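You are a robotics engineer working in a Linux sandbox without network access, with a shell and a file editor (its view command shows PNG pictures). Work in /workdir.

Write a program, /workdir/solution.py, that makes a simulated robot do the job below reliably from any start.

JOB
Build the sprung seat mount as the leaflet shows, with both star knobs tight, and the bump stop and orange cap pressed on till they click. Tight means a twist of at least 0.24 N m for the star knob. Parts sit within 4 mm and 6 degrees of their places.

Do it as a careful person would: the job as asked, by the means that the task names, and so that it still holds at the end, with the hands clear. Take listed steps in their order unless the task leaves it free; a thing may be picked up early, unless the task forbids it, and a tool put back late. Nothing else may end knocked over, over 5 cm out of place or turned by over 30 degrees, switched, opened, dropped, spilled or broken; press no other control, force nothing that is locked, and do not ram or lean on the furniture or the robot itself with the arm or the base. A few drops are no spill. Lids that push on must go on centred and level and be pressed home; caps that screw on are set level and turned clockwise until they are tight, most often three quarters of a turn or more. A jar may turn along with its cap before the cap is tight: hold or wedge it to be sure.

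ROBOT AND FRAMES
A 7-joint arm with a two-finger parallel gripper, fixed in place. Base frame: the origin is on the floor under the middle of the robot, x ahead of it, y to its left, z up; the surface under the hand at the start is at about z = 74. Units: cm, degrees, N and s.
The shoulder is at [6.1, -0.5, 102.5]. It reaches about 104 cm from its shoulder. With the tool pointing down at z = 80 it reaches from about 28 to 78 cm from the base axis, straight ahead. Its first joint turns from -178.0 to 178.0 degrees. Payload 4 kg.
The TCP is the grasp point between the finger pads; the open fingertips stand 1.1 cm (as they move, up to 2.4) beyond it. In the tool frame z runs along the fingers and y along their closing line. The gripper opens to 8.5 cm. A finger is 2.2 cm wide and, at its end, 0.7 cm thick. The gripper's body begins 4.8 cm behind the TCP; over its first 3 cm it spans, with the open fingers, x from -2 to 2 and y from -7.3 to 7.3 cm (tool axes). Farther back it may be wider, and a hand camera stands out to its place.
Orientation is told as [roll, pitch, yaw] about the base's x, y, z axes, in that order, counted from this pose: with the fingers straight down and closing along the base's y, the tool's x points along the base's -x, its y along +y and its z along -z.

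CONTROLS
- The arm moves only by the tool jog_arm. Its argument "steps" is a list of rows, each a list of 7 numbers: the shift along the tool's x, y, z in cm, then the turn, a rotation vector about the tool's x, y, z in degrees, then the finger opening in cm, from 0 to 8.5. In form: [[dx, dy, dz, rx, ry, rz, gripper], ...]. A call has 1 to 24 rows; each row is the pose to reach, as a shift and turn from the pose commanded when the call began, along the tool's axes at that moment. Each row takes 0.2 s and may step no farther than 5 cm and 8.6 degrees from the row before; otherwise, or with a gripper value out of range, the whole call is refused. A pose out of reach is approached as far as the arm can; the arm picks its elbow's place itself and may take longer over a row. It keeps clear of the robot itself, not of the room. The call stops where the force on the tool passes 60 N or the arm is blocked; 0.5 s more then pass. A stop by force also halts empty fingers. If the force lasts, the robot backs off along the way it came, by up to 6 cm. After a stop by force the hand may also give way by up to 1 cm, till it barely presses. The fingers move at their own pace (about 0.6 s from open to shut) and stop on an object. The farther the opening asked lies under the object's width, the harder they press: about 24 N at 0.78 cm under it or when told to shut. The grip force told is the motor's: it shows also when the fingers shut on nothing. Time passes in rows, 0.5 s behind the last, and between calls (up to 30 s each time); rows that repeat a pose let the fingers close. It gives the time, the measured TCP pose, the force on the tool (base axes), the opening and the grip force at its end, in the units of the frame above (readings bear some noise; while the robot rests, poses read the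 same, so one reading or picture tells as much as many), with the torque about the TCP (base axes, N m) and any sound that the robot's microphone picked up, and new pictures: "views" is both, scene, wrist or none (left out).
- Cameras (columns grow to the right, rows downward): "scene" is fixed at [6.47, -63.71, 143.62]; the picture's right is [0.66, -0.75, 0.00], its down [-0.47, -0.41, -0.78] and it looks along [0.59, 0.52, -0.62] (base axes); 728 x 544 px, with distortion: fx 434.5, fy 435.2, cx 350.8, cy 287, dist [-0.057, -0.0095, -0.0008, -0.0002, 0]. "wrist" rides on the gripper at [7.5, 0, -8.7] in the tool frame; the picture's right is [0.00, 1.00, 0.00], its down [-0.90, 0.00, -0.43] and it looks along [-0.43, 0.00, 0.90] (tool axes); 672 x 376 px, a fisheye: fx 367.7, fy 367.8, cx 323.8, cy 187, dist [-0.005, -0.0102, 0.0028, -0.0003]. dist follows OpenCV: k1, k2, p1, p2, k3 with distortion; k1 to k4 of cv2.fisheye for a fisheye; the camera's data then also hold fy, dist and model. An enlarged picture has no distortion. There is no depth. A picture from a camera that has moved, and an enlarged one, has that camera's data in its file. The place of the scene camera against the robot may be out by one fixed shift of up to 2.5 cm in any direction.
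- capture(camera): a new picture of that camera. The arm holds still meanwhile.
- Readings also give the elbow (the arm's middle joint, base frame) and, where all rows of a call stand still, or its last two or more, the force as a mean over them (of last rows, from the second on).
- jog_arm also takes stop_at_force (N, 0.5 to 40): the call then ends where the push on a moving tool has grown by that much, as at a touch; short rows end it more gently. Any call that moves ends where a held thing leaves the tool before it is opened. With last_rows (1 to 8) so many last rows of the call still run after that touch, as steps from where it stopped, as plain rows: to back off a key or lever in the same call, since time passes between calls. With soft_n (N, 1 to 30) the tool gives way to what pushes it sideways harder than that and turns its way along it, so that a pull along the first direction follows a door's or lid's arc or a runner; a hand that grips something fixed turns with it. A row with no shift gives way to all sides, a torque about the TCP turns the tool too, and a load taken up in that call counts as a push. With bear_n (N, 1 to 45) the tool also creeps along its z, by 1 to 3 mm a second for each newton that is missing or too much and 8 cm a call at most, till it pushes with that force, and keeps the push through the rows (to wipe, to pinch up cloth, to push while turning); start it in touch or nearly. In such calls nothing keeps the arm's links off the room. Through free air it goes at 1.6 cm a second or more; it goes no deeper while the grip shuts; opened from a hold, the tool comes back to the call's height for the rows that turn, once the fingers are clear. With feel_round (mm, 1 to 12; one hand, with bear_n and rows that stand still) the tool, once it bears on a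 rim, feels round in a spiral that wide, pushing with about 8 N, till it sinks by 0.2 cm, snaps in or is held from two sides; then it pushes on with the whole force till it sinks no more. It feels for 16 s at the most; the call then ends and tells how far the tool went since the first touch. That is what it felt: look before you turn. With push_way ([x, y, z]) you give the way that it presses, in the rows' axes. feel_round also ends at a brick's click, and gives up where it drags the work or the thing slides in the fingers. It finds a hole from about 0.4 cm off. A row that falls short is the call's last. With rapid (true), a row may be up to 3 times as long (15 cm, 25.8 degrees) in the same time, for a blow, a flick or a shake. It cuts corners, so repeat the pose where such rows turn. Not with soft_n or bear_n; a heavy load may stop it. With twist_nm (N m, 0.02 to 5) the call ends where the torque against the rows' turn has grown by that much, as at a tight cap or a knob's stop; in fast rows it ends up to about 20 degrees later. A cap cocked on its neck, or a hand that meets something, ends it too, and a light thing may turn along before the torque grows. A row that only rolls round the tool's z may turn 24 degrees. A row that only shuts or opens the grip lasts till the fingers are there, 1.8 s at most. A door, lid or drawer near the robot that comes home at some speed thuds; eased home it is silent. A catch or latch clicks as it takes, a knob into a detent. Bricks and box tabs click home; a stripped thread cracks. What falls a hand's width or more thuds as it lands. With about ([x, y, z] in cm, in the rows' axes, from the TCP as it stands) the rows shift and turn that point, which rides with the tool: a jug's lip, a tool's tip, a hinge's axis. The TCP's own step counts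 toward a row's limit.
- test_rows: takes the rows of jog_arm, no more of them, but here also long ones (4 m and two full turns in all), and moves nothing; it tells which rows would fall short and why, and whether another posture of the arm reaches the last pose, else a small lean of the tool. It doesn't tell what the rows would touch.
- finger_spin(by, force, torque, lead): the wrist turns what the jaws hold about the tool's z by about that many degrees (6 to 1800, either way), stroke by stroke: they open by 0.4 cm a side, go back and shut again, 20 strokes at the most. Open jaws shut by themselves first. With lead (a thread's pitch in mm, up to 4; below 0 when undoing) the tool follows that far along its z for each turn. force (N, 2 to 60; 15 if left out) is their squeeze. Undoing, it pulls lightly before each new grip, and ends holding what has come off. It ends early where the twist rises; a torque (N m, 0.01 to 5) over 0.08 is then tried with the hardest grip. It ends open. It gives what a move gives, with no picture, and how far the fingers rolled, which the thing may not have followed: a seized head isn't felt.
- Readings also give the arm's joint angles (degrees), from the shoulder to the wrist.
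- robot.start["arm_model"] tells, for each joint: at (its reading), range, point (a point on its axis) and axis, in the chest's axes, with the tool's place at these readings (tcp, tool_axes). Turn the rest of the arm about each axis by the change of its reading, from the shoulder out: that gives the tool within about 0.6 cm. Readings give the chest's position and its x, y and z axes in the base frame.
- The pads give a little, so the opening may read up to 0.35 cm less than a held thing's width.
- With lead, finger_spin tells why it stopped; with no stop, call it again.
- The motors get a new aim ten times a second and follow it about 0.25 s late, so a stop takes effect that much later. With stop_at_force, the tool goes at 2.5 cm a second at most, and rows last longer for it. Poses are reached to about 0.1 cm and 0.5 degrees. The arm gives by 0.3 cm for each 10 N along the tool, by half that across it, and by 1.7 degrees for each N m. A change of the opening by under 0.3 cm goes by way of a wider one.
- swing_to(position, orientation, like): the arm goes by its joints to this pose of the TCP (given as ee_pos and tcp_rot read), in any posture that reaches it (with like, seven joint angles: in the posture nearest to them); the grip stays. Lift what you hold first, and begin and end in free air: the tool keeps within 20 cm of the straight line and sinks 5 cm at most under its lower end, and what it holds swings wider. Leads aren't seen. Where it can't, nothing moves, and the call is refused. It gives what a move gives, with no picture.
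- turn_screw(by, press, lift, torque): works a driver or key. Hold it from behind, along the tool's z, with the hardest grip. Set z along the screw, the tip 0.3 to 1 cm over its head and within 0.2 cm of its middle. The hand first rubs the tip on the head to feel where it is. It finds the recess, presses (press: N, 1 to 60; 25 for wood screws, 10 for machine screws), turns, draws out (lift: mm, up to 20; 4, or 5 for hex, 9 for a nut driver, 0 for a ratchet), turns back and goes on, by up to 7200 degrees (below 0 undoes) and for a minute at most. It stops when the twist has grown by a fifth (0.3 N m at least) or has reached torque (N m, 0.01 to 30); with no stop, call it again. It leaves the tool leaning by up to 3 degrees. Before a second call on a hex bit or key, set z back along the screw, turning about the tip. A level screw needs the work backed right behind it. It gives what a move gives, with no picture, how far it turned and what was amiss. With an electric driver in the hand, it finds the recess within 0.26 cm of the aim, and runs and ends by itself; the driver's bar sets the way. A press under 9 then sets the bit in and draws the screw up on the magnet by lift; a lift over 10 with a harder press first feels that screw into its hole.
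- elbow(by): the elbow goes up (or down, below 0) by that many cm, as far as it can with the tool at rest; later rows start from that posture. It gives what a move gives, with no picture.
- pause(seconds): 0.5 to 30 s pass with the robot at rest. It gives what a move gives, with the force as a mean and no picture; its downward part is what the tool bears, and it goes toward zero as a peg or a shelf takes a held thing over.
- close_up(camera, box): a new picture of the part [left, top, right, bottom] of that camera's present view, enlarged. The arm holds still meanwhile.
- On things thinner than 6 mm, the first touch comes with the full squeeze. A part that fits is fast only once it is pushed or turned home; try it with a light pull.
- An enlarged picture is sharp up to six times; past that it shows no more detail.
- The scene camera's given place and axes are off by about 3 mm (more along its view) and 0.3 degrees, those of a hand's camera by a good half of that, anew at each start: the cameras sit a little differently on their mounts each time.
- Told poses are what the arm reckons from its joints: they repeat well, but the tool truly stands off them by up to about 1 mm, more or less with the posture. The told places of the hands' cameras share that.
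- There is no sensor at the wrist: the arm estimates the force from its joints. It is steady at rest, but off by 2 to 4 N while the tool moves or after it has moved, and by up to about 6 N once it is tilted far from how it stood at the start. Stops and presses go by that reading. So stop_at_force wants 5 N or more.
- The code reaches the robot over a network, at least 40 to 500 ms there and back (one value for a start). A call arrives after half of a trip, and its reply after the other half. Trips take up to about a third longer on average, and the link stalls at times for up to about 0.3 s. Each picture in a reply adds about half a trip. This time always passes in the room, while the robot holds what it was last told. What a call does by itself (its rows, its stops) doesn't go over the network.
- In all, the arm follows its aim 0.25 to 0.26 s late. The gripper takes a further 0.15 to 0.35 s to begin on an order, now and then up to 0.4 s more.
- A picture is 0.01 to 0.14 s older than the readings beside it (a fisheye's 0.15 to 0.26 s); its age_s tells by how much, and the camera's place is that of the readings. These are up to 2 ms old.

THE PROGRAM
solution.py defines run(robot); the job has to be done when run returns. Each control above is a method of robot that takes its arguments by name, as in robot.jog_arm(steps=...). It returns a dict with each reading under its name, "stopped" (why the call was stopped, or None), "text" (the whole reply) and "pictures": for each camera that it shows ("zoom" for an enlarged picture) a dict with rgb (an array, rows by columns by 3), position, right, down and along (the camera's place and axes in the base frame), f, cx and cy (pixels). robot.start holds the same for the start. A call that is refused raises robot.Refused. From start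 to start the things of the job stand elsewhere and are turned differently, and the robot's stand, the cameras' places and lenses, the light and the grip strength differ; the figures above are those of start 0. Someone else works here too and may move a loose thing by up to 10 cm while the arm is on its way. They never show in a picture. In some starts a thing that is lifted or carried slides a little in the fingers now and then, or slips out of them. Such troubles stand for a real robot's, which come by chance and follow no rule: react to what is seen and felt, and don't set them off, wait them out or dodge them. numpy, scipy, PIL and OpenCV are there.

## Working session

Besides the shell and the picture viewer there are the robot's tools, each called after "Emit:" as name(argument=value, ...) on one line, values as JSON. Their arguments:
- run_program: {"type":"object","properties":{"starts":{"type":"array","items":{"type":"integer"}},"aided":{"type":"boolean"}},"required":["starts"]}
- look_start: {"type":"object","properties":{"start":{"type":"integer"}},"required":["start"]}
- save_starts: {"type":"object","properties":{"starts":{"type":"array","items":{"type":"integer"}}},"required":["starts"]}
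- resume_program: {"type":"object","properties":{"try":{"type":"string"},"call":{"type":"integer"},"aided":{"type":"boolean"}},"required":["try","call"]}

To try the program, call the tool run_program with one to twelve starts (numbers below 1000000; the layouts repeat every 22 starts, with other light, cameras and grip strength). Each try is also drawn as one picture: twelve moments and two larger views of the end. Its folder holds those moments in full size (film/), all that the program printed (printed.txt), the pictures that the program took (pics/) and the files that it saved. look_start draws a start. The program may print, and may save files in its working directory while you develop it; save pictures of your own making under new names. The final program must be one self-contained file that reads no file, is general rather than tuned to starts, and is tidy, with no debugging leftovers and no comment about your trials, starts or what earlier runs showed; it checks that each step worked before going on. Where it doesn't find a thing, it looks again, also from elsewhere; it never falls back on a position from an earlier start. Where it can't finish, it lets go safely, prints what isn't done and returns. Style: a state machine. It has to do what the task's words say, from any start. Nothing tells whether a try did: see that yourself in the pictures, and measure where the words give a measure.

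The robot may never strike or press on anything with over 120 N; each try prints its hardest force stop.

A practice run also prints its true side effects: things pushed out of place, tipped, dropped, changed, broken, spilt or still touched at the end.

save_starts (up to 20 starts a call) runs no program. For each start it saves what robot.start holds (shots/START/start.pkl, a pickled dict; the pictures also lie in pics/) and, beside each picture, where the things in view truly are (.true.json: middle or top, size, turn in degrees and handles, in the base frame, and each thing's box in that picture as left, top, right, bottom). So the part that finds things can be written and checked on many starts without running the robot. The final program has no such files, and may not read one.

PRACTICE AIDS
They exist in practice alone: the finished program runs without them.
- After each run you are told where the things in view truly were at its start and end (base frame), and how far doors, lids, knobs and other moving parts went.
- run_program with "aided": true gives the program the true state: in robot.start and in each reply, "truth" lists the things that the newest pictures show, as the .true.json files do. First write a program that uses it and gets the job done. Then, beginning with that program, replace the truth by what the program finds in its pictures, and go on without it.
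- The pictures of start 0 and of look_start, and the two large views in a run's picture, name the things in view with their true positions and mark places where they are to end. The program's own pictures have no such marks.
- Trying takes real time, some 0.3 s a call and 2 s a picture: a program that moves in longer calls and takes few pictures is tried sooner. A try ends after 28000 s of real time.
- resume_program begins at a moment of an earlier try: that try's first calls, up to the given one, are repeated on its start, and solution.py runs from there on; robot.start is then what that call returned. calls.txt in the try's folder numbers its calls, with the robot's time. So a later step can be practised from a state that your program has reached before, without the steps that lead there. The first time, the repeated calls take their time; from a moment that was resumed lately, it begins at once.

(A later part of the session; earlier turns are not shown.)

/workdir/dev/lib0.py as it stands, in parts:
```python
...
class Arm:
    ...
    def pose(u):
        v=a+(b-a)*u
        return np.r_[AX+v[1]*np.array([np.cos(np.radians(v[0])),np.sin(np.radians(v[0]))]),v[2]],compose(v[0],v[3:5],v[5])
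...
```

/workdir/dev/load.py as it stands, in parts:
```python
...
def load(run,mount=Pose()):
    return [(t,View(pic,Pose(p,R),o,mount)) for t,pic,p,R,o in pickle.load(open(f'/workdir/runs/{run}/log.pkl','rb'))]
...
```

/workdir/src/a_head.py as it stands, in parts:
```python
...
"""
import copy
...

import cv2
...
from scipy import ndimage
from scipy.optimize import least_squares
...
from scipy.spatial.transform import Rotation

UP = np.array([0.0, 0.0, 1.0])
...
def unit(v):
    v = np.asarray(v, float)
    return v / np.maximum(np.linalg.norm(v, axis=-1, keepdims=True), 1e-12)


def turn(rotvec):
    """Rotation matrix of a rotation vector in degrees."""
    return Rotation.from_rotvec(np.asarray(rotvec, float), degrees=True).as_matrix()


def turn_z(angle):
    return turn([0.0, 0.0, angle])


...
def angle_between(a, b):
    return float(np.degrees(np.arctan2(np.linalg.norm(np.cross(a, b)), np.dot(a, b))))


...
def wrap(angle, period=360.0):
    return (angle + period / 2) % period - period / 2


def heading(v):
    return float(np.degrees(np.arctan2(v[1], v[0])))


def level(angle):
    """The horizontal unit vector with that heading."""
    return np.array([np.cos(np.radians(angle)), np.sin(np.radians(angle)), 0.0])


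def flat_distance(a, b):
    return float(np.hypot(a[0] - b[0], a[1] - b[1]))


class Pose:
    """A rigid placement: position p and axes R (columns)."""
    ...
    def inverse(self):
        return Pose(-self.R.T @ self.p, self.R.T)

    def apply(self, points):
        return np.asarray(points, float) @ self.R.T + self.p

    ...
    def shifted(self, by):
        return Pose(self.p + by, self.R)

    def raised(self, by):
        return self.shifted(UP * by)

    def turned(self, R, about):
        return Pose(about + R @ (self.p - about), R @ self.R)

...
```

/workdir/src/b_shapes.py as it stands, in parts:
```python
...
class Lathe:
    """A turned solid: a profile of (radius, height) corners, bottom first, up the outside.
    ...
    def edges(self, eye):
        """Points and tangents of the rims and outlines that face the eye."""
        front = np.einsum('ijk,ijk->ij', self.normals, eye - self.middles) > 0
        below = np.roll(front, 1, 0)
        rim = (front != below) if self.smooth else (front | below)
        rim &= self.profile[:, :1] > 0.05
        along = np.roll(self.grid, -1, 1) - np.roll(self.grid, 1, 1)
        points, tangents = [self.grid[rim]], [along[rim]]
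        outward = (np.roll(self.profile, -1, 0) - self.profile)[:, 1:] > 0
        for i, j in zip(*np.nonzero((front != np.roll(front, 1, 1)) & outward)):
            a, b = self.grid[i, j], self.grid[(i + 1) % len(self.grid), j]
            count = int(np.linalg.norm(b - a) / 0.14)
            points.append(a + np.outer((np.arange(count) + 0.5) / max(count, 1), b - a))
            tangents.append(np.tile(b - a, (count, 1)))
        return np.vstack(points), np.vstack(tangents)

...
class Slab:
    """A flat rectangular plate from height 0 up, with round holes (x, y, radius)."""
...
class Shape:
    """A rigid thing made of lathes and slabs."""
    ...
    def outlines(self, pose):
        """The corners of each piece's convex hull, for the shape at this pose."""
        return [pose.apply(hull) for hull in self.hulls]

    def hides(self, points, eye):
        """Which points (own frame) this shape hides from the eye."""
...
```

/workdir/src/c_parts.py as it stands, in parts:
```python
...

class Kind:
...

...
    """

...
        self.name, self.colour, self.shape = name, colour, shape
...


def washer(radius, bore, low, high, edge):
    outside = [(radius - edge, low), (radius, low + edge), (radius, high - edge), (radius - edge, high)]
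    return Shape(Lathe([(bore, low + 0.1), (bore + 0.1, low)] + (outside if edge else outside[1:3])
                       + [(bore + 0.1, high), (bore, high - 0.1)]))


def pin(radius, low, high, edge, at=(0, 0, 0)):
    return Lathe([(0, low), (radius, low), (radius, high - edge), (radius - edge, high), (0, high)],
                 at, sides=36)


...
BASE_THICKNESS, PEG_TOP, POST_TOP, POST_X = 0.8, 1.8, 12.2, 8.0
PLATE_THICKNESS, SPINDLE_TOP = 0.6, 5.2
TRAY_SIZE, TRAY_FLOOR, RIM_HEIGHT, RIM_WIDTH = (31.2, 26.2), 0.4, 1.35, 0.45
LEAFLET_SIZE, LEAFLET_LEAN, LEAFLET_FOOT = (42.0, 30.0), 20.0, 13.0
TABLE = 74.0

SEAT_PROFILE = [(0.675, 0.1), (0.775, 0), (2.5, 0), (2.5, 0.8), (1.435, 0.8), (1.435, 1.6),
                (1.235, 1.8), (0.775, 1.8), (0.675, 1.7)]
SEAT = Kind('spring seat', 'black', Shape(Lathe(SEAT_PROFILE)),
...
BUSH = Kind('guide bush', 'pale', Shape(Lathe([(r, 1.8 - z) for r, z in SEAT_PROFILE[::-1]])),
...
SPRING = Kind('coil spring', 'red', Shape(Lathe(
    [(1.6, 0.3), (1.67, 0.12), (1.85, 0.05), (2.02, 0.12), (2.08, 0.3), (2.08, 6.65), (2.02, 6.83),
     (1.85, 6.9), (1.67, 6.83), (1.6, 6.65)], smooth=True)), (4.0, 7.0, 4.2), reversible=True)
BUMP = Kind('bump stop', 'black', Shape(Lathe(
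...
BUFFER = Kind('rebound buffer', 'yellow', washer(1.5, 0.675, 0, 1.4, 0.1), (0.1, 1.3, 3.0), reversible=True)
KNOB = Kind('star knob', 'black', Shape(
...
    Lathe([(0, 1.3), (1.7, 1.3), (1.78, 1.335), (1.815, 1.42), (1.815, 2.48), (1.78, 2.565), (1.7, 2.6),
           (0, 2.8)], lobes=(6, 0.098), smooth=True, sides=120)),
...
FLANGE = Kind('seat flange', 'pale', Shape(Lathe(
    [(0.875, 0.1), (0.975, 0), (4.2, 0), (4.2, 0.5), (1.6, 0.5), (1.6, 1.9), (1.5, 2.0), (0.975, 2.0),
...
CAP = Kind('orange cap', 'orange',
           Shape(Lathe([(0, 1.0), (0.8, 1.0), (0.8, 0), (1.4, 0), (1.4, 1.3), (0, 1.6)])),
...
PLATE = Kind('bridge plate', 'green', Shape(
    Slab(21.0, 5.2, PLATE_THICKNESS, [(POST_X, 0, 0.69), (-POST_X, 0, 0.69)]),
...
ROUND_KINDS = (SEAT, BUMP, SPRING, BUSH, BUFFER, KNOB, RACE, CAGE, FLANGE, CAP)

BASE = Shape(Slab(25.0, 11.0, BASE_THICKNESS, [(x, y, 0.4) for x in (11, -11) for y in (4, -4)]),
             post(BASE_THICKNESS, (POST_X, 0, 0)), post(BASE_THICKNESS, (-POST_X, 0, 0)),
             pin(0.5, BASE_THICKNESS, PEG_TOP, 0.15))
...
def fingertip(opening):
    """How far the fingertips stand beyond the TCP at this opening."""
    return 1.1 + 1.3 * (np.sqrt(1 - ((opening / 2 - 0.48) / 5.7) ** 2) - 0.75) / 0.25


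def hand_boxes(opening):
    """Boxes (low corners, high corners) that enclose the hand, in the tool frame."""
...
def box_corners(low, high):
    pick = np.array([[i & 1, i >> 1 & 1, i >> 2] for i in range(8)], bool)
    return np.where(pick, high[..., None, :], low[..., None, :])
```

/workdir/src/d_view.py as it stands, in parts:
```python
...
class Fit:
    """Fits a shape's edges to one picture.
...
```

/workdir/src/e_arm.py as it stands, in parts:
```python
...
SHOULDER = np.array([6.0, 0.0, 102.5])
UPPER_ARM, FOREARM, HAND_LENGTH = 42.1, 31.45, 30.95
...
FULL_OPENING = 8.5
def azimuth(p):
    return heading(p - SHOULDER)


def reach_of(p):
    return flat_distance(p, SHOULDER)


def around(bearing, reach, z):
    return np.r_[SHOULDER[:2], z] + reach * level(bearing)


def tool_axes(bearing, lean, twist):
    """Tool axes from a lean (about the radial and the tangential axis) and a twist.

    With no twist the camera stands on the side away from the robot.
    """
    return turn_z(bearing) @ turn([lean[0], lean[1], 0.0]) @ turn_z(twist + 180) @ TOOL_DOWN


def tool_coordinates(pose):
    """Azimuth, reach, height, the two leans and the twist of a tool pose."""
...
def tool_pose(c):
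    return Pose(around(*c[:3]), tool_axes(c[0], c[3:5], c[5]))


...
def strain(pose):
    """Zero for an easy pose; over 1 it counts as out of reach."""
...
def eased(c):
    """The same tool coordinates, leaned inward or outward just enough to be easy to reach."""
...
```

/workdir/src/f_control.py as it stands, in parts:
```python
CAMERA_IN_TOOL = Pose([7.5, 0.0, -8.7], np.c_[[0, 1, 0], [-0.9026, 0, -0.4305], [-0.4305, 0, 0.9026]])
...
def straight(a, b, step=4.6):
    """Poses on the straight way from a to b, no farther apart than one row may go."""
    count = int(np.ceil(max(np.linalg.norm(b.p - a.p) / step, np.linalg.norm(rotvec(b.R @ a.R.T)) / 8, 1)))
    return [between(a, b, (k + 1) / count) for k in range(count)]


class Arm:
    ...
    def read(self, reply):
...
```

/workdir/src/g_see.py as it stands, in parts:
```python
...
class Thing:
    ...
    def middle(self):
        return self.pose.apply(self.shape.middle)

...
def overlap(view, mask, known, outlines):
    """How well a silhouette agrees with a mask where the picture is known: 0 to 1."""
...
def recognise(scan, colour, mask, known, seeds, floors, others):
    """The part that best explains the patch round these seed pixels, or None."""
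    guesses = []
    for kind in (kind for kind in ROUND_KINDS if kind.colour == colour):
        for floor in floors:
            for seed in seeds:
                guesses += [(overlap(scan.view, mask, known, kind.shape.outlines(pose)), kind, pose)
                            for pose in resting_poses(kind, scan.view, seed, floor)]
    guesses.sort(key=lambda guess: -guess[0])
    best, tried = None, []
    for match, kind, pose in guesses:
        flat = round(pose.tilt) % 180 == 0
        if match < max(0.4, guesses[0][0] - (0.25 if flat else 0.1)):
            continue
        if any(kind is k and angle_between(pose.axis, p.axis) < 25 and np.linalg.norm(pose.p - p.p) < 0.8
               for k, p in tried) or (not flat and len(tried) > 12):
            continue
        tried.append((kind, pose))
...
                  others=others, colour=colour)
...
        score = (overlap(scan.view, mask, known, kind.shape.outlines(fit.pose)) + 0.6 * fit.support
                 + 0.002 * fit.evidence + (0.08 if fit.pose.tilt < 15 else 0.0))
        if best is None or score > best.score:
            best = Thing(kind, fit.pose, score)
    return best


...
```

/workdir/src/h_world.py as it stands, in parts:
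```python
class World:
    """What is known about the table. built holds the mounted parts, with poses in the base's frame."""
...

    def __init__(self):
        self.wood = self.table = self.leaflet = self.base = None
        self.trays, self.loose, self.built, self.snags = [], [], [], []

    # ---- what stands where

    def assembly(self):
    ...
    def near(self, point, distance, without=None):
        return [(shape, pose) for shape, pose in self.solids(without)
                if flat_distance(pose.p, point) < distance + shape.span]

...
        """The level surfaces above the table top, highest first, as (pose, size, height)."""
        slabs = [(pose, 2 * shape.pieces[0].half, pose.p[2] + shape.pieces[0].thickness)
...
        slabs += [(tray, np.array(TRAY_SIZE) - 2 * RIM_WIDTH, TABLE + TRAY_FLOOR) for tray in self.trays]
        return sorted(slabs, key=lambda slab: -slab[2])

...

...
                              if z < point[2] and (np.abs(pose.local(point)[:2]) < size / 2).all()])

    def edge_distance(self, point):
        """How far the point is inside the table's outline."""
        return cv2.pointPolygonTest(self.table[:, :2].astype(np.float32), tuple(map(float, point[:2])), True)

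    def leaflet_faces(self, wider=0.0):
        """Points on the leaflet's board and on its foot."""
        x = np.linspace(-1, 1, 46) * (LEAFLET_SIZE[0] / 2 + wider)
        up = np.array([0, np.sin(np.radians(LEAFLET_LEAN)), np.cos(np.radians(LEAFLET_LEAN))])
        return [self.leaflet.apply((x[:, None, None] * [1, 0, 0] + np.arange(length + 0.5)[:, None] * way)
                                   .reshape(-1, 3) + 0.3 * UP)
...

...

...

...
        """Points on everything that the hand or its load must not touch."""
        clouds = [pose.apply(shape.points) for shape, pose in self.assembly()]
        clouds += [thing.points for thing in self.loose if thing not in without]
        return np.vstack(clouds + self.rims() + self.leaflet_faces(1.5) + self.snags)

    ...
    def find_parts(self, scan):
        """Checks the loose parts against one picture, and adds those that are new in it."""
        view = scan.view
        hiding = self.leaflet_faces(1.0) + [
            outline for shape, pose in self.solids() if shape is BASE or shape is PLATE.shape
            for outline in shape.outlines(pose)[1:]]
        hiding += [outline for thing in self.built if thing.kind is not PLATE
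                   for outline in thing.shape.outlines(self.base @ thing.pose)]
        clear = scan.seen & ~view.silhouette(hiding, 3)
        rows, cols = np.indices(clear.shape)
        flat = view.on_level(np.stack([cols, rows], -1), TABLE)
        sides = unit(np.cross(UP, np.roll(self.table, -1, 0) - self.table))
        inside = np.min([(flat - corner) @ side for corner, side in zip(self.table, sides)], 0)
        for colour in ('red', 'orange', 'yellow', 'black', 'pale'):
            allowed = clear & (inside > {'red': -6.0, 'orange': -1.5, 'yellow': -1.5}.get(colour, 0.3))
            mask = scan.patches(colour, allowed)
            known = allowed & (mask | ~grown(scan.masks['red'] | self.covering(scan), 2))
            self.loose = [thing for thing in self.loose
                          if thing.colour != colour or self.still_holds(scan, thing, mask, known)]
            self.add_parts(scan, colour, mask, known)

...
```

```bash
cd /workdir && cat > src/i_plan.py <<'EOF'


# ----------------------------------------------------------------------------- planning

BOX_MARGINS = np.array([0.0, 0.05, 0.2, 0.3] * 2 + [0.6] * 4)
FINGERS = [0, 1, 4, 5]


def room(tool, opening, points, boxes=slice(None)):
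    """The gap (cm) between the hand and the nearest of these points, or the table under its body."""
    low, high = (corner[boxes] for corner in hand_boxes(opening))
    local = tool.local(points)
    local = local[((local > low.min(0) - 3) & (local < high.max(0) + 3)).all(1)]
    outside = np.maximum(np.maximum(low[:, None] - local, local - high[:, None]), 0)
    gaps = np.sqrt(np.einsum('ijk,ijk->ij', outside, outside).min(1, initial=9.0))
    heights = tool.apply(box_corners(low, high))[..., 2].min(1) - TABLE - TRAY_FLOOR
    margins = BOX_MARGINS[boxes]
    return float((np.where(margins > 0.1, np.minimum(gaps, heights), gaps) - margins).min())


def lowest(tool, opening, load=None):
    """The height of the lowest point of the hand and of its load (a Thing in the tool frame)."""
    points = box_corners(*hand_boxes(opening)).reshape(-1, 3)
    if load is not None:
        points = np.vstack([points] + load.shape.outlines(load.pose))
    return tool.apply(points)[:, 2].min()


def lifted(tool, opening, load, height):
    """The pose raised until all of it is above the height, and drawn in where that is too far."""
    tool = tool.raised(max(0.0, height - lowest(tool, opening, load)))
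    for _ in range(8):
        if np.linalg.norm(tool.p - HAND_LENGTH * tool.axis - SHOULDER) < UPPER_ARM + FOREARM - 1.3:
            break
        tool = tool.shifted(-0.7 * level(azimuth(tool.p)))
    return tool


def twist_change(a, b):
    return abs(tool_coordinates(a)[5] - tool_coordinates(b)[5])


def lean_in_hand(tool, part):
    """The angle between the part's axis and the hand's."""
    return angle_between(-tool.axis, part.axis)


def upright(thing):
    """A part that is the same either way up counts as standing on its lower end."""
    if thing.kind.reversible and thing.pose.tilt > 90:
        return thing.pose.turned(turn(thing.pose.R[:, 0] * 180), thing.middle)
    return thing.pose


class Grasp:
    """Where the tool goes, how wide it opens, and how wide the part is there."""

    def __init__(self, tool, opening, width, cost):
        self.tool, self.opening, self.width, self.cost = tool, opening, width, cost


def grasp_axes(kind, part):
    """Tool axes that close across the part's axis, each with a cost for how it will be held."""
    standing = part.tilt < 45 or part.tilt > 135
    across = unit(np.cross(part.axis, UP))
    spins = range(0, 360, 10) if standing else [heading(across @ part.R) + half for half in (0, 180)]
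    for spin in spins:
        closing = part.R @ level(spin)
        if abs(closing[2]) > 0.42:
            continue
        cost = 0.0
        if kind is KNOB and standing:
            cost = abs(wrap(spin, 60)) / 12
        elif kind is PLATE:
            cost = 1.5 * abs(np.sin(np.radians(spin)))
        for lean in range(-180, 180, 6):
            along = turn(closing * lean) @ -part.axis
            if along[2] < -0.5:
                again = 3.0 if abs(lean) > kind.most_lean else 0.0
                yield np.c_[np.cross(closing, along), closing, along], cost + again + abs(lean) / 18


def plan_grasp(world, thing, now, without=None):
    """The best grasp on a loose part, or None. without: a thing to leave out of account."""
    kind, part = thing.kind, upright(thing)
    low, high, width = kind.band if part.tilt < 30 else kind.girth
    widest = 4.0 if kind is KNOB else width
    grip_point = part.apply(UP * (low + high) / 2)
    band = part.apply(np.outer(np.linspace(low, high, 21), UP))
    points = world.obstacles(thing, without)
    points = points[np.linalg.norm(points - grip_point, axis=1) < 45]
    close_by = points[np.linalg.norm(points - grip_point, axis=1) < 9]
    own = thing.points
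    floor = max(world.floor_under(thing.middle, thing), own[:, 2].min() - 0.3)
    ledge = low if kind.girth[2] > width else None
    tip = fingertip(width)

    options = []
    for axes, cost in grasp_axes(kind, part):
        rough = Pose(grip_point - axes[:, 2] * (tip - 0.5), axes)
        if strain(rough) <= 1:
            options.append((cost + 2.5 * strain(rough) + twist_change(rough, now) / 400, axes))
    best = None
    for cost, axes in sorted(options, key=lambda option: option[0]):
        if best is not None and cost > best.cost:
            break
        for offset, over_rim in itertools.product((0.0, -0.4, 0.4, -0.75, 0.75), (False, True)):
            corners = np.array([[x - offset, y * (width / 2 + 0.7), 0] for x in (-1.1, 1.1) for y in (-1, 1)])
            corners = grip_point + corners @ axes.T
            limit = TABLE + RIM_HEIGHT + 0.12 if over_rim else floor + 0.13
            depth = min(max((high - low) / 2 + 0.4, 1.0), (corners[:, 2].min() - limit) / -axes[2, 2])
            if ledge is not None:
                depth = min(depth, (part.local(corners)[:, 2].min() - ledge - 0.1) / -(axes[:, 2] @ part.axis))
            tool = Pose(grip_point - axes @ [offset, 0, tip - depth], axes)
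            on_pad = tool.local(band)
            contact = (high - low) * ((np.abs(on_pad[:, 0]) < 1.0) & (on_pad[:, 2] < tip)).mean()
            if contact < 0.35:
                continue
            for gap, narrow in ((0.9, 0.0), (0.5, 0.4), (0.25, 1.2)):
                total = cost + narrow + 1.2 * abs(offset) + 4 * max(0.0, min(high - low, 1.0) - contact)
                if best is not None and total >= best.cost:
                    break
                opening = min(widest + 2 * gap, FULL_OPENING)
                space = min(room(tool, size, close_by, FINGERS) for size in (opening, width))
                if space < 0.1 or room(tool, opening, own) < 0.05:
                    continue
                space = min(space, room(tool, opening, points))
                total += 4 * max(0.0, 0.6 - space)
                if space >= 0.1 and (best is None or total < best.cost):
                    best = Grasp(tool, opening, width, total)
    return best


def plan_look(world, point, now, distance, shun=()):
    """A pose from which the hand camera has a clear, steep view of the point.

    shun: camera places that have been tried.
    """
    points, solids = world.obstacles(), world.near(point, 25)
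    rim = point + 2.0 * np.array([level(angle) for angle in range(0, 360, 60)])
    options = []
    for twist, lean, side in itertools.product(range(-135, 136, 45), range(-48, 25, 8), (0, -14, 14)):
        axes = tool_axes(azimuth(point), (side, lean), twist)
        tool = Pose(point - axes @ [3.0, 0, distance - 9.0], axes)
        tool = tool.shifted(tool.axis * min(0.0, lowest(tool, FULL_OPENING) - world.safe_height()) / -axes[2, 2])
        eye = tool.apply(CAMERA_IN_TOOL.p)
        cost = (3 * strain(tool) + (angle_between(eye - point, UP) / 25) ** 2 + (abs(lean) + abs(side)) / 40
                + twist_change(tool, now) / 200 + 3 * sum(np.linalg.norm(eye - old) < 6 for old in shun))
        options.append((cost + (20 if strain(tool) > 1 else 0), tool, eye))
    best = (np.inf, None)
    for cost, tool, eye in sorted(options, key=lambda option: option[0]):
        if cost > best[0]:
            break
        hidden = sum(shape.hides(pose.local(rim), pose.local(eye)).mean() for shape, pose in solids
                     if flat_distance(pose.p, point) > 2.5)
        cost += 4 * hidden + 10 * max(0.0, 1.5 - room(tool, FULL_OPENING, points))
        best = min(best, (cost, tool), key=lambda option: option[0])
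    return best[1]


def tool_for(load, part, spin):
    """The tool pose that puts the load's axis on the part pose's, turned by spin about it."""
    return Pose(part.p, part.R @ turn_z(spin)) @ load.pose.inverse()


def plan_mounting(world, load, seat, opening, now):
    """The spin for mounting the load at the seat, and how far short of it the hand must stop."""
    kind, points = load.kind, world.obstacles()
    points = points[np.linalg.norm(points - seat.p, axis=1) < 45]
    best = (np.inf, None, None)
    for spin in (0, 180) if kind is PLATE else range(0, 360, 10):
        tool = tool_for(load, seat, spin)
        above = lifted(tool, opening, load, world.safe_height())
        effort = max(strain(tool), strain(above))
        cost = 3 * effort + twist_change(tool, now) / 300
        if kind is KNOB:
            cost = 3 * effort + abs(tool_coordinates(tool)[5] - 125) / 20
        if effort > 1 or cost > best[0]:
            continue
        for short in np.arange(0, 4.6, 0.3) if kind is SEAT else (0.0,):
            space = min(room(tool.raised(short), size, points) for size in (opening, opening + 1.2))
            if space >= 0.15:
                best = min(best, (cost + 0.3 * short + 2 * max(0.0, 1.2 - space), spin, short))
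                break
    return best[1:] if best[1] is not None else None


def free_spots(world, radius, shun=()):
    """Places on the table or in a tray with room for a part and for the hand, roomiest first."""
    tree = cKDTree(world.obstacles()[:, :2])
    spots = []
    for bearing, reach in itertools.product(range(-60, 76, 4), range(38, 67, 4)):
        spot = around(bearing, reach, TABLE + 0.7)
        spot[2] = world.floor_under(spot)
        space = min(tree.query(spot[:2])[0], world.edge_distance(spot) - 2) - radius
        if space > 1.5 and all(flat_distance(spot, place) > radius + keep_off for place, keep_off in shun):
            spots.append((min(space, 6.0) - abs(reach - 50) / 8, spot))
    return [spot for _, spot in sorted(spots, key=lambda item: -item[0])]


def plan_set_down(world, load, opening, now, shun):
    """A tool pose that stands the load on a free spot, as near to upright as the hand allows."""
    kind, points = load.kind, world.obstacles()
    spots = free_spots(world, load.shape.radius, shun)
    spots = sorted(spots[:24], key=lambda spot: flat_distance(spot, now.p))[:8]
    closing = load.pose.R.T @ [0.0, 1.0, 0.0]
    for tilt in (tilt for tilt in (0, 90, 180) if tilt in kind.tilts):
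        best = (np.inf, None)
        for spot, spin, way in itertools.product(spots, range(0, 360, 20), (1, -1) if tilt == 90 else (1,)):
            part = Pose(spot, turn_z(spin) @ turn(way * tilt * unit(closing * [1, 1, 0])))
            hull = np.vstack(load.shape.outlines(part))
            part = part.shifted(spot - [*hull.mean(0)[:2], hull[:, 2].min()])
            tool = part @ load.pose.inverse()
            drop = max(0.0, spot[2] + 0.1 - lowest(tool, opening))
            tool = tool.raised(drop)
            effort = max(strain(tool), strain(lifted(tool, opening, load, world.safe_height())))
            cost = 3 * effort + 3 * drop + flat_distance(spot, now.p) / 40 + twist_change(tool, now) / 400
            if tilt == 90:
                along = -unit(part.axis + UP)
                across = unit(np.cross(along, UP))
                cost += 3 * min(strain(Pose(spot, np.c_[np.cross(y, along), y, along])) for y in (across, -across))
            if effort <= 1 and drop < 0.8 and cost < best[0] and room(tool, opening + 1.5, points) > 0.1:
                best = (cost, tool)
        if best[1] is not None:
            return best[1]
    return None


def plan_nudge(world, thing):
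    """A shift along its floor that brings a hemmed-in part into the open, and the pose to start from."""
    points = world.obstacles(thing)
    tree = cKDTree(points[points[:, 2] > thing.points[:, 2].min() + 0.2][:, :2])

    def merit(shift):
        way = thing.middle + np.outer([0.25, 0.5, 0.75, 1.0], shift)
        gaps = tree.query(way[:, :2])[0]
        return (np.minimum(gaps, thing.shape.radius + 2.5).sum() - max(0.0, reach_of(way[-1]) - 70) / 2
                - 3 * max(0.0, 4 - world.edge_distance(way[-1])))

    shift = max((3.0 * level(angle) for angle in range(0, 360, 15)), key=merit)
    top = np.r_[thing.middle[:2], thing.points[:, 2].max()]
    options = []
    for twist in range(-120, 121, 20):
        tool = tool_pose(eased(np.r_[azimuth(top), reach_of(top), top[2] + 2.4, 0, 0, twist]))
        pads = tool.apply([[x, 0, fingertip(0)] for x in (-1.1, 1.1)])
        tool = tool.shifted(top - (pads.mean(0) if tool.tilt > 176 else pads[pads[:, 2].argmin()]))
        space = min(room(tool.shifted(share * shift).raised(0.3), 0.0, points) for share in (0, 1))
        options.append((min(space, 1.0) - strain(tool) - abs(twist) / 500, space, tool))
    _, space, tool = max(options, key=lambda option: option[0])
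    return (tool, shift) if space > 0.05 else None


def plan_route(world, arm, goal, load):
    """Poses that rise clear of everything, pass the leaflet, and end at or above the goal."""
    faces = np.vstack(world.leaflet_faces(1.5) + [np.zeros((1, 3))])
    tree, opening = cKDTree(faces), max(arm.grip, arm.opening)
    best = (-np.inf, None)
    for extra, inward in itertools.product((0, 6, 12), (0, 8, 16)):
        height = world.safe_height() + extra
        stops = [lifted(pose, opening, load, height) for pose in (arm.aim, goal)]
        if inward:
            a, b = (tool_coordinates(stop) for stop in stops)
            reach = max(min(a[1], b[1], 70) - inward + 8, 36)
            stops[1:1] = [tool_pose(eased(np.r_[c[0], min(c[1], reach), c[2], 0, 0, c[5]])) for c in (a, b)]
        way = [lifted(pose, opening, load, height) for pose in stops[:1] + arm.arcs(stops)]
        space = min(room(pose, opening, faces) for pose in way)
        if load is not None:
            space = min(space, *(tree.query(pose.apply(load.points))[0].min() for pose in way))
        merit = min(space, 1.5) - 3 * max(0.0, max(strain(pose) for pose in way) - 1.3)
        if merit > best[0] + 0.2:
            best = merit, way
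        if merit >= 1.5:
            break
    way = [arm.aim] + best[1]
    return [pose for a, b in zip(way, way[1:]) if apart(a, b) for pose in straight(a, b)]
EOF
python - <<'EOF'
import re
s=open('/workdir/src/a_head.py').read()
s=s.replace('import copy\n','import copy\nimport itertools\n').replace('from scipy.spatial import ConvexHull\n','from scipy.optimize import least_squares\nfrom scipy.spatial import ConvexHull, cKDTree\n')
open('/workdir/src/a_head.py','w').write(s)
s=open('/workdir/src/c_parts.py').read()
a=s.index('class Kind'); b=s.index('def washer')
s=s[:a]+'''class Kind:
    """A sort of part.

    band: (low, high, width) of the stretch to grip it by; girth: the same for its widest stretch.
    tilts: how far its axis may stand from upright where it lies. most_lean: how far the hand
    may lean against that axis while it is mounted. reversible: it is the same either way up.
    """

    def __init__(self, name, colour, shape, band, girth=None, tilts=(0, 90), most_lean=50, reversible=False):
        self.name, self.colour, self.shape = name, colour, shape
        self.band, self.girth = band, girth or band
        self.tilts, self.most_lean, self.reversible = tilts, most_lean, reversible


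'''+s[b:]
a=s.index("SEAT_PROFILE = "); b=s.index("ROUND_KINDS")
s=s[:a]+'''SEAT_PROFILE = [(0.675, 0.1), (0.775, 0), (2.5, 0), (2.5, 0.8), (1.435, 0.8), (1.435, 1.6),
                (1.235, 1.8), (0.775, 1.8), (0.675, 1.7)]
SEAT = Kind('spring seat', 'black', Shape(Lathe(SEAT_PROFILE)),
            (0.8, 1.6, 2.87), (0.0, 0.8, 5.0), tilts=(0, 90, 142, 180))
BUSH = Kind('guide bush', 'pale', Shape(Lathe([(r, 1.8 - z) for r, z in SEAT_PROFILE[::-1]])),
            (1.0, 1.8, 5.0), tilts=(0, 38, 90, 180))
SPRING = Kind('coil spring', 'red', Shape(Lathe(
    [(1.6, 0.3), (1.67, 0.12), (1.85, 0.05), (2.02, 0.12), (2.08, 0.3), (2.08, 6.65), (2.02, 6.83),
     (1.85, 6.9), (1.67, 6.83), (1.6, 6.65)], smooth=True)), (4.0, 7.0, 4.2), reversible=True)
BUMP = Kind('bump stop', 'black', Shape(Lathe(
    [(0, 1.0), (0.5, 1.0), (0.5, 0), (1.8, 0), (1.8, 1.8), (1.35, 2.2), (1.55, 2.8), (1.1, 3.2),
     (1.1, 3.7), (0.99, 3.91), (0.8, 4.0), (0, 4.0)])), (0.4, 1.8, 3.6), tilts=(0, 90, 105, 180), most_lean=15)
BUFFER = Kind('rebound buffer', 'yellow', washer(1.5, 0.675, 0, 1.4, 0.1), (0.1, 1.3, 3.0), reversible=True)
KNOB = Kind('star knob', 'black', Shape(
    Lathe([(0, 1.0), (0.5, 1.0), (0.5, 0), (1.1, 0), (1.1, 1.4), (0, 1.4)]),
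    Lathe([(0, 1.3), (1.7, 1.3), (1.78, 1.335), (1.815, 1.42), (1.815, 2.48), (1.78, 2.565), (1.7, 2.6),
           (0, 2.8)], lobes=(6, 0.098), smooth=True, sides=120)),
    (1.4, 2.5, 3.4), tilts=(0, 62, 90, 180), most_lean=8)
RACE = Kind('bearing race', 'pale', washer(2.4, 0.875, 0, 0.8, 0.07), (0.05, 0.75, 4.8), reversible=True)
CAGE = Kind('ball cage', 'yellow', washer(2.4, 0.875, 0.05, 0.85, 0), (0.1, 0.8, 4.75), reversible=True)
FLANGE = Kind('seat flange', 'pale', Shape(Lathe(
    [(0.875, 0.1), (0.975, 0), (4.2, 0), (4.2, 0.5), (1.6, 0.5), (1.6, 1.9), (1.5, 2.0), (0.975, 2.0),
     (0.875, 1.9)])), (0.5, 1.9, 3.2), (0.0, 0.5, 8.4), tilts=(0, 90, 150, 180))
CAP = Kind('orange cap', 'orange',
           Shape(Lathe([(0, 1.0), (0.8, 1.0), (0.8, 0), (1.4, 0), (1.4, 1.3), (0, 1.6)])),
           (0.1, 1.3, 2.8), tilts=(0, 90, 180), most_lean=15)
PLATE = Kind('bridge plate', 'green', Shape(
    Slab(21.0, 5.2, PLATE_THICKNESS, [(POST_X, 0, 0.69), (-POST_X, 0, 0.69)]),
    pin(0.8, PLATE_THICKNESS, SPINDLE_TOP, 0.2)), (1.6, 5.0, 1.6), tilts=(0,), most_lean=35)
'''+s[b:]
s=s.replace("(31.2, 26.2), 0.4, 1.4, 0.6","(31.2, 26.2), 0.4, 1.35, 0.45")
s=s.replace("LEAFLET = Shape(Slab(*LEAFLET_SIZE, 0.3), gap=1.0)\n","")
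open('/workdir/src/c_parts.py','w').write(s)
s=open('/workdir/src/h_world.py').read()
s=s.replace('''    def platforms(self):''','''    def platforms(self, without=None):''').replace("for shape, pose in self.solids() if shape in (BASE, PLATE.shape)]\n        slabs +=","for shape, pose in self.solids(without) if shape in (BASE, PLATE.shape)]\n        slabs +=")
s=s.replace('''    def floor_under(self, point):
        return max([TABLE] + [z for pose, size, z in self.platforms()
''','''    def floor_under(self, point, without=None):
        return max([TABLE] + [z for pose, size, z in self.platforms(without)
''')
s=s.replace('''    def obstacles(self, without=None):''','''    def safe_height(self):
        """The height above which nothing but the leaflet is in the way."""
        return max([TABLE + POST_TOP] + [pose.p[2] + shape.height for shape, pose in self.solids()]) + 2.0

    def obstacles(self, *without):''').replace("for thing in self.loose if thing is not without]\n        return np.vstack","for thing in self.loose if thing not in without]\n        return np.vstack")
s=s.replace("(inside > (0.3 if colour in ('black', 'pale') else -6))","(inside > {'red': -6.0, 'orange': -1.5, 'yellow': -1.5}.get(colour, 0.3))")
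s=s.replace("RECOGNISED = 0.95","RECOGNISED = 1.1")
open('/workdir/src/h_world.py','w').write(s)
s=open('/workdir/src/g_see.py').read()
a=s.index("        lean = 5 if flat else 8"); b=s.index("        score = (overlap(scan.view")
s=s[:a]+'''        fit = Fit(scan.full, kind.shape, pose, [0.4, 0.4, 0.1, *[0.5 if flat else 6] * 2, 20], 0.9,
                  others=others, colour=colour)
        propped = Fit(scan.full, kind.shape, fit.pose, [0.4, 0.4, 0.3, 8, 8, 20], others=others, colour=colour)
        if propped.evidence > fit.evidence + 0.08 * abs(fit.evidence) + 4:
            fit = propped
'''+s[b:]
open('/workdir/src/g_see.py','w').write(s)
EOF
```

```text
(no output)
```

```bash
cd /workdir; ls -la . src dev tmp runs | head -150; wc -l src/*.py
```

```text
.:
total 72
drwxr-xr-x  9 agent agent  4096 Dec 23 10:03 .
drwxr-xr-x 22 root  root   4096 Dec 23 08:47 ..
drwxr-xr-x  2 agent agent  4096 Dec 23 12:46 dev
drwxr-xr-x  2 agent agent  4096 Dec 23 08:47 pics
drwxr-xr-x 35 agent agent  4096 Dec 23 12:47 runs
drwxr-xr-x 22 agent agent  4096 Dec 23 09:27 shots
-rw-r--r--  1 agent agent 34487 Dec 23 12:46 solution.py
drwxr-xr-x  2 agent agent  4096 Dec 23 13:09 src
drwxr-xr-x  3 agent agent  4096 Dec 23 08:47 start0
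drwxr-xr-x  2 agent agent  4096 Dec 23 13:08 tmp

dev:
total 76
drwxr-xr-x 2 agent agent 4096 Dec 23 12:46 .
drwxr-xr-x 9 agent agent 4096 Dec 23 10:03 ..
-rw-r--r-- 1 agent agent 2918 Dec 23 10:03 arm1.py
-rw-r--r-- 1 agent agent 2709 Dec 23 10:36 base_exp.py
-rw-r--r-- 1 agent agent 3812 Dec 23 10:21 exp1.py
-rw-r--r-- 1 agent agent  654 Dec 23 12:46 exp10.py
-rw-r--r-- 1 agent agent 1285 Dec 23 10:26 exp2.py
-rw-r--r-- 1 agent agent  340 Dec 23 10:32 exp3.py
-rw-r--r-- 1 agent agent 2138 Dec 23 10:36 exp4.py
-rw-r--r-- 1 agent agent  874 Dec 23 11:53 exp5.py
-rw-r--r-- 1 agent agent  774 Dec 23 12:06 exp6.py
-rw-r--r-- 1 agent agent 1403 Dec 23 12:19 exp7.py
-rw-r--r-- 1 agent agent  901 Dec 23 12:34 exp8.py
-rw-r--r-- 1 agent agent 1124 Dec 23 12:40 exp9.py
-rw-r--r-- 1 agent agent 4316 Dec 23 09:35 lib0.py
-rw-r--r-- 1 agent agent 1226 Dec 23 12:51 load.py
-rw-r--r-- 1 agent agent 2216 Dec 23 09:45 meas.py
-rw-r--r-- 1 agent agent  759 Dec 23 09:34 mont.py

runs:
total 140
drwxr-xr-x 35 agent agent 4096 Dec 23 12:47 .
drwxr-xr-x  9 agent agent 4096 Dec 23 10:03 ..
drwxr-xr-x  4 agent agent 4096 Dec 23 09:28 002_start0
drwxr-xr-x  4 agent agent 4096 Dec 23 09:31 003_start0
drwxr-xr-x  4 agent agent 4096 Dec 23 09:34 004_start0
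drwxr-xr-x  4 agent agent 4096 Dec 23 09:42 005_start0
drwxr-xr-x  4 agent agent 4096 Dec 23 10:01 006_start1
drwxr-xr-x  4 agent agent 4096 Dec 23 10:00 006_start15
drwxr-xr-x  4 agent agent 4096 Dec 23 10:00 006_start3
drwxr-xr-x  4 agent agent 4096 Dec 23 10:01 006_start4
drwxr-xr-x  4 agent agent 4096 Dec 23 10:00 006_start7
drwxr-xr-x  4 agent agent 4096 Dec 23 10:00 006_start8
drwxr-xr-x  4 agent agent 4096 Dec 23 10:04 007_start15
drwxr-xr-x  4 agent agent 4096 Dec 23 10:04 007_start4
drwxr-xr-x  4 agent agent 4096 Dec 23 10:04 007_start8
drwxr-xr-x  4 agent agent 4096 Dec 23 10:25 008_start0
drwxr-xr-x  4 agent agent 4096 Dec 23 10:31 009_start0
drwxr-xr-x  4 agent agent 4096 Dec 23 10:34 010_start0
drwxr-xr-x  4 agent agent 4096 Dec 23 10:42 011_start0
drwxr-xr-x  4 agent agent 4096 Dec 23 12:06 012_start0
drwxr-xr-x  4 agent agent 4096 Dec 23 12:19 013_start0
drwxr-xr-x  4 agent agent 4096 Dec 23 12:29 014_start0
drwxr-xr-x  4 agent agent 4096 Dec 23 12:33 015_start0
drwxr-xr-x  4 agent agent 4096 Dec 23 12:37 016_start0
drwxr-xr-x  4 agent agent 4096 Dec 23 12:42 017_start1
drwxr-xr-x  4 agent agent 4096 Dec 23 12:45 018_start10
drwxr-xr-x  4 agent agent 4096 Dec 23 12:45 018_start12
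drwxr-xr-x  4 agent agent 4096 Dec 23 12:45 018_start14
drwxr-xr-x  4 agent agent 4096 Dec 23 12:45 018_start17
drwxr-xr-x  4 agent agent 4096 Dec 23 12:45 018_start19
drwxr-xr-x  4 agent agent 4096 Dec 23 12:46 018_start2
drwxr-xr-x  4 agent agent 4096 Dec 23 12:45 018_start3
drwxr-xr-x  4 agent agent 4096 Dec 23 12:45 018_start5
drwxr-xr-x  4 agent agent 4096 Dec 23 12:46 018_start7
drwxr-xr-x  4 agent agent 4096 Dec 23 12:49 019_start10

src:
total 96
drwxr-xr-x 2 agent agent  4096 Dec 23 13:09 .
drwxr-xr-x 9 agent agent  4096 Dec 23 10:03 ..
-rw-r--r-- 1 agent agent  2679 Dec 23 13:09 a_head.py
-rw-r--r-- 1 agent agent  7124 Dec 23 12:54 b_shapes.py
-rw-r--r-- 1 agent agent  5474 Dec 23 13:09 c_parts.py
-rw-r--r-- 1 agent agent 10610 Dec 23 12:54 d_view.py
-rw-r--r-- 1 agent agent  2778 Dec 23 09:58 e_arm.py
-rw-r--r-- 1 agent agent  4439 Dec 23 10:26 f_control.py
-rw-r--r-- 1 agent agent  9197 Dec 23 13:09 g_see.py
-rw-r--r-- 1 agent agent 12733 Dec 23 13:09 h_world.py
-rw-r--r-- 1 agent agent 13945 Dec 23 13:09 i_plan.py

tmp:
total 13096
drwxr-xr-x 2 agent agent    4096 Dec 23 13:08 .
drwxr-xr-x 9 agent agent    4096 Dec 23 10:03 ..
-rw-r--r-- 1 agent agent 1064232 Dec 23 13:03 a.png
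-rw-r--r-- 1 agent agent  808470 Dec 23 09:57 b.png
-rw-r--r-- 1 agent agent     176 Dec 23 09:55 cal5.npy
-rw-r--r-- 1 agent agent    2668 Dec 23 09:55 m1.py
-rw-r--r-- 1 agent agent    2184 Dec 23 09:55 m2.py
-rw-r--r-- 1 agent agent    2905 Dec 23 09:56 m3.py
-rw-r--r-- 1 agent agent    1676 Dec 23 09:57 m3h.py
-rw-r--r-- 1 agent agent    1866 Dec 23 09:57 m4.py
-rw-r--r-- 1 agent agent 2188112 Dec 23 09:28 s0.png
-rw-r--r-- 1 agent agent 2184391 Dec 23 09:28 s12.png
-rw-r--r-- 1 agent agent 2462204 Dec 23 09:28 s16.png
-rw-r--r-- 1 agent agent 2339871 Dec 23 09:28 s4.png
-rw-r--r-- 1 agent agent 2174174 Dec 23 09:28 s8.png
-rw-r--r-- 1 agent agent     696 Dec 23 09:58 t1.py
-rw-r--r-- 1 agent agent    1352 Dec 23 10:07 t2.py
-rw-r--r-- 1 agent agent     249 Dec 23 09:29 truth.py
-rw-r--r-- 1 agent agent     145 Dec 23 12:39 v1.py
-rw-r--r-- 1 agent agent     508 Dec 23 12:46 v2.py
-rw-r--r-- 1 agent agent    1015 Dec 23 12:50 v3.py
-rw-r--r-- 1 agent agent    1770 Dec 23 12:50 v4.py
-rw-r--r-- 1 agent agent    1408 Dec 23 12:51 v5.py
-rw-r--r-- 1 agent agent     484 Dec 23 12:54 v6.py
-rw-r--r-- 1 agent agent    1384 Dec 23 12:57 v7.py
-rw-r--r-- 1 agent agent    1157 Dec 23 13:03 v8.py
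-rw-r--r-- 1 agent agent     704 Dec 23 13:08 v9.py
-rw-r--r-- 1 agent agent    4461 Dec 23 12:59 w_007_start15.pkl
-rw-r--r-- 1 agent agent    4830 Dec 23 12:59 w_007_start4.pkl
-rw-r--r-- 1 agent agent    4754 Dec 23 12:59 w_007_start8.pkl
-rw-r--r-- 1 agent agent    4340 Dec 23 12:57 w_017_start1.pkl
-rw-r--r-- 1 agent agent    4289 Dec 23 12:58 w_018_start12.pkl
-rw-r--r-- 1 agent agent    4173 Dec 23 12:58 w_018_start17.pkl
-rw-r--r-- 1 agent agent    4584 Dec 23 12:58 w_018_start19.pkl
-rw-r--r-- 1 agent agent    5261 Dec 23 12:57 w_018_start2.pkl
-rw-r--r-- 1 agent agent    4578 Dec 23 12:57 w_018_start3.pkl
-rw-r--r-- 1 agent agent    4410 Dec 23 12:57 w_018_start5.pkl
-rw-r--r-- 1 agent agent    4675 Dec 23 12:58 w_018_start7.pkl
  101 src/a_head.py
  147 src/b_shapes.py
  102 src/c_parts.py
  208 src/d_view.py
   80 src/e_arm.py
   91 src/f_control.py
  180 src/g_see.py
  236 src/h_world.py
  275 src/i_plan.py
 1420 total
```

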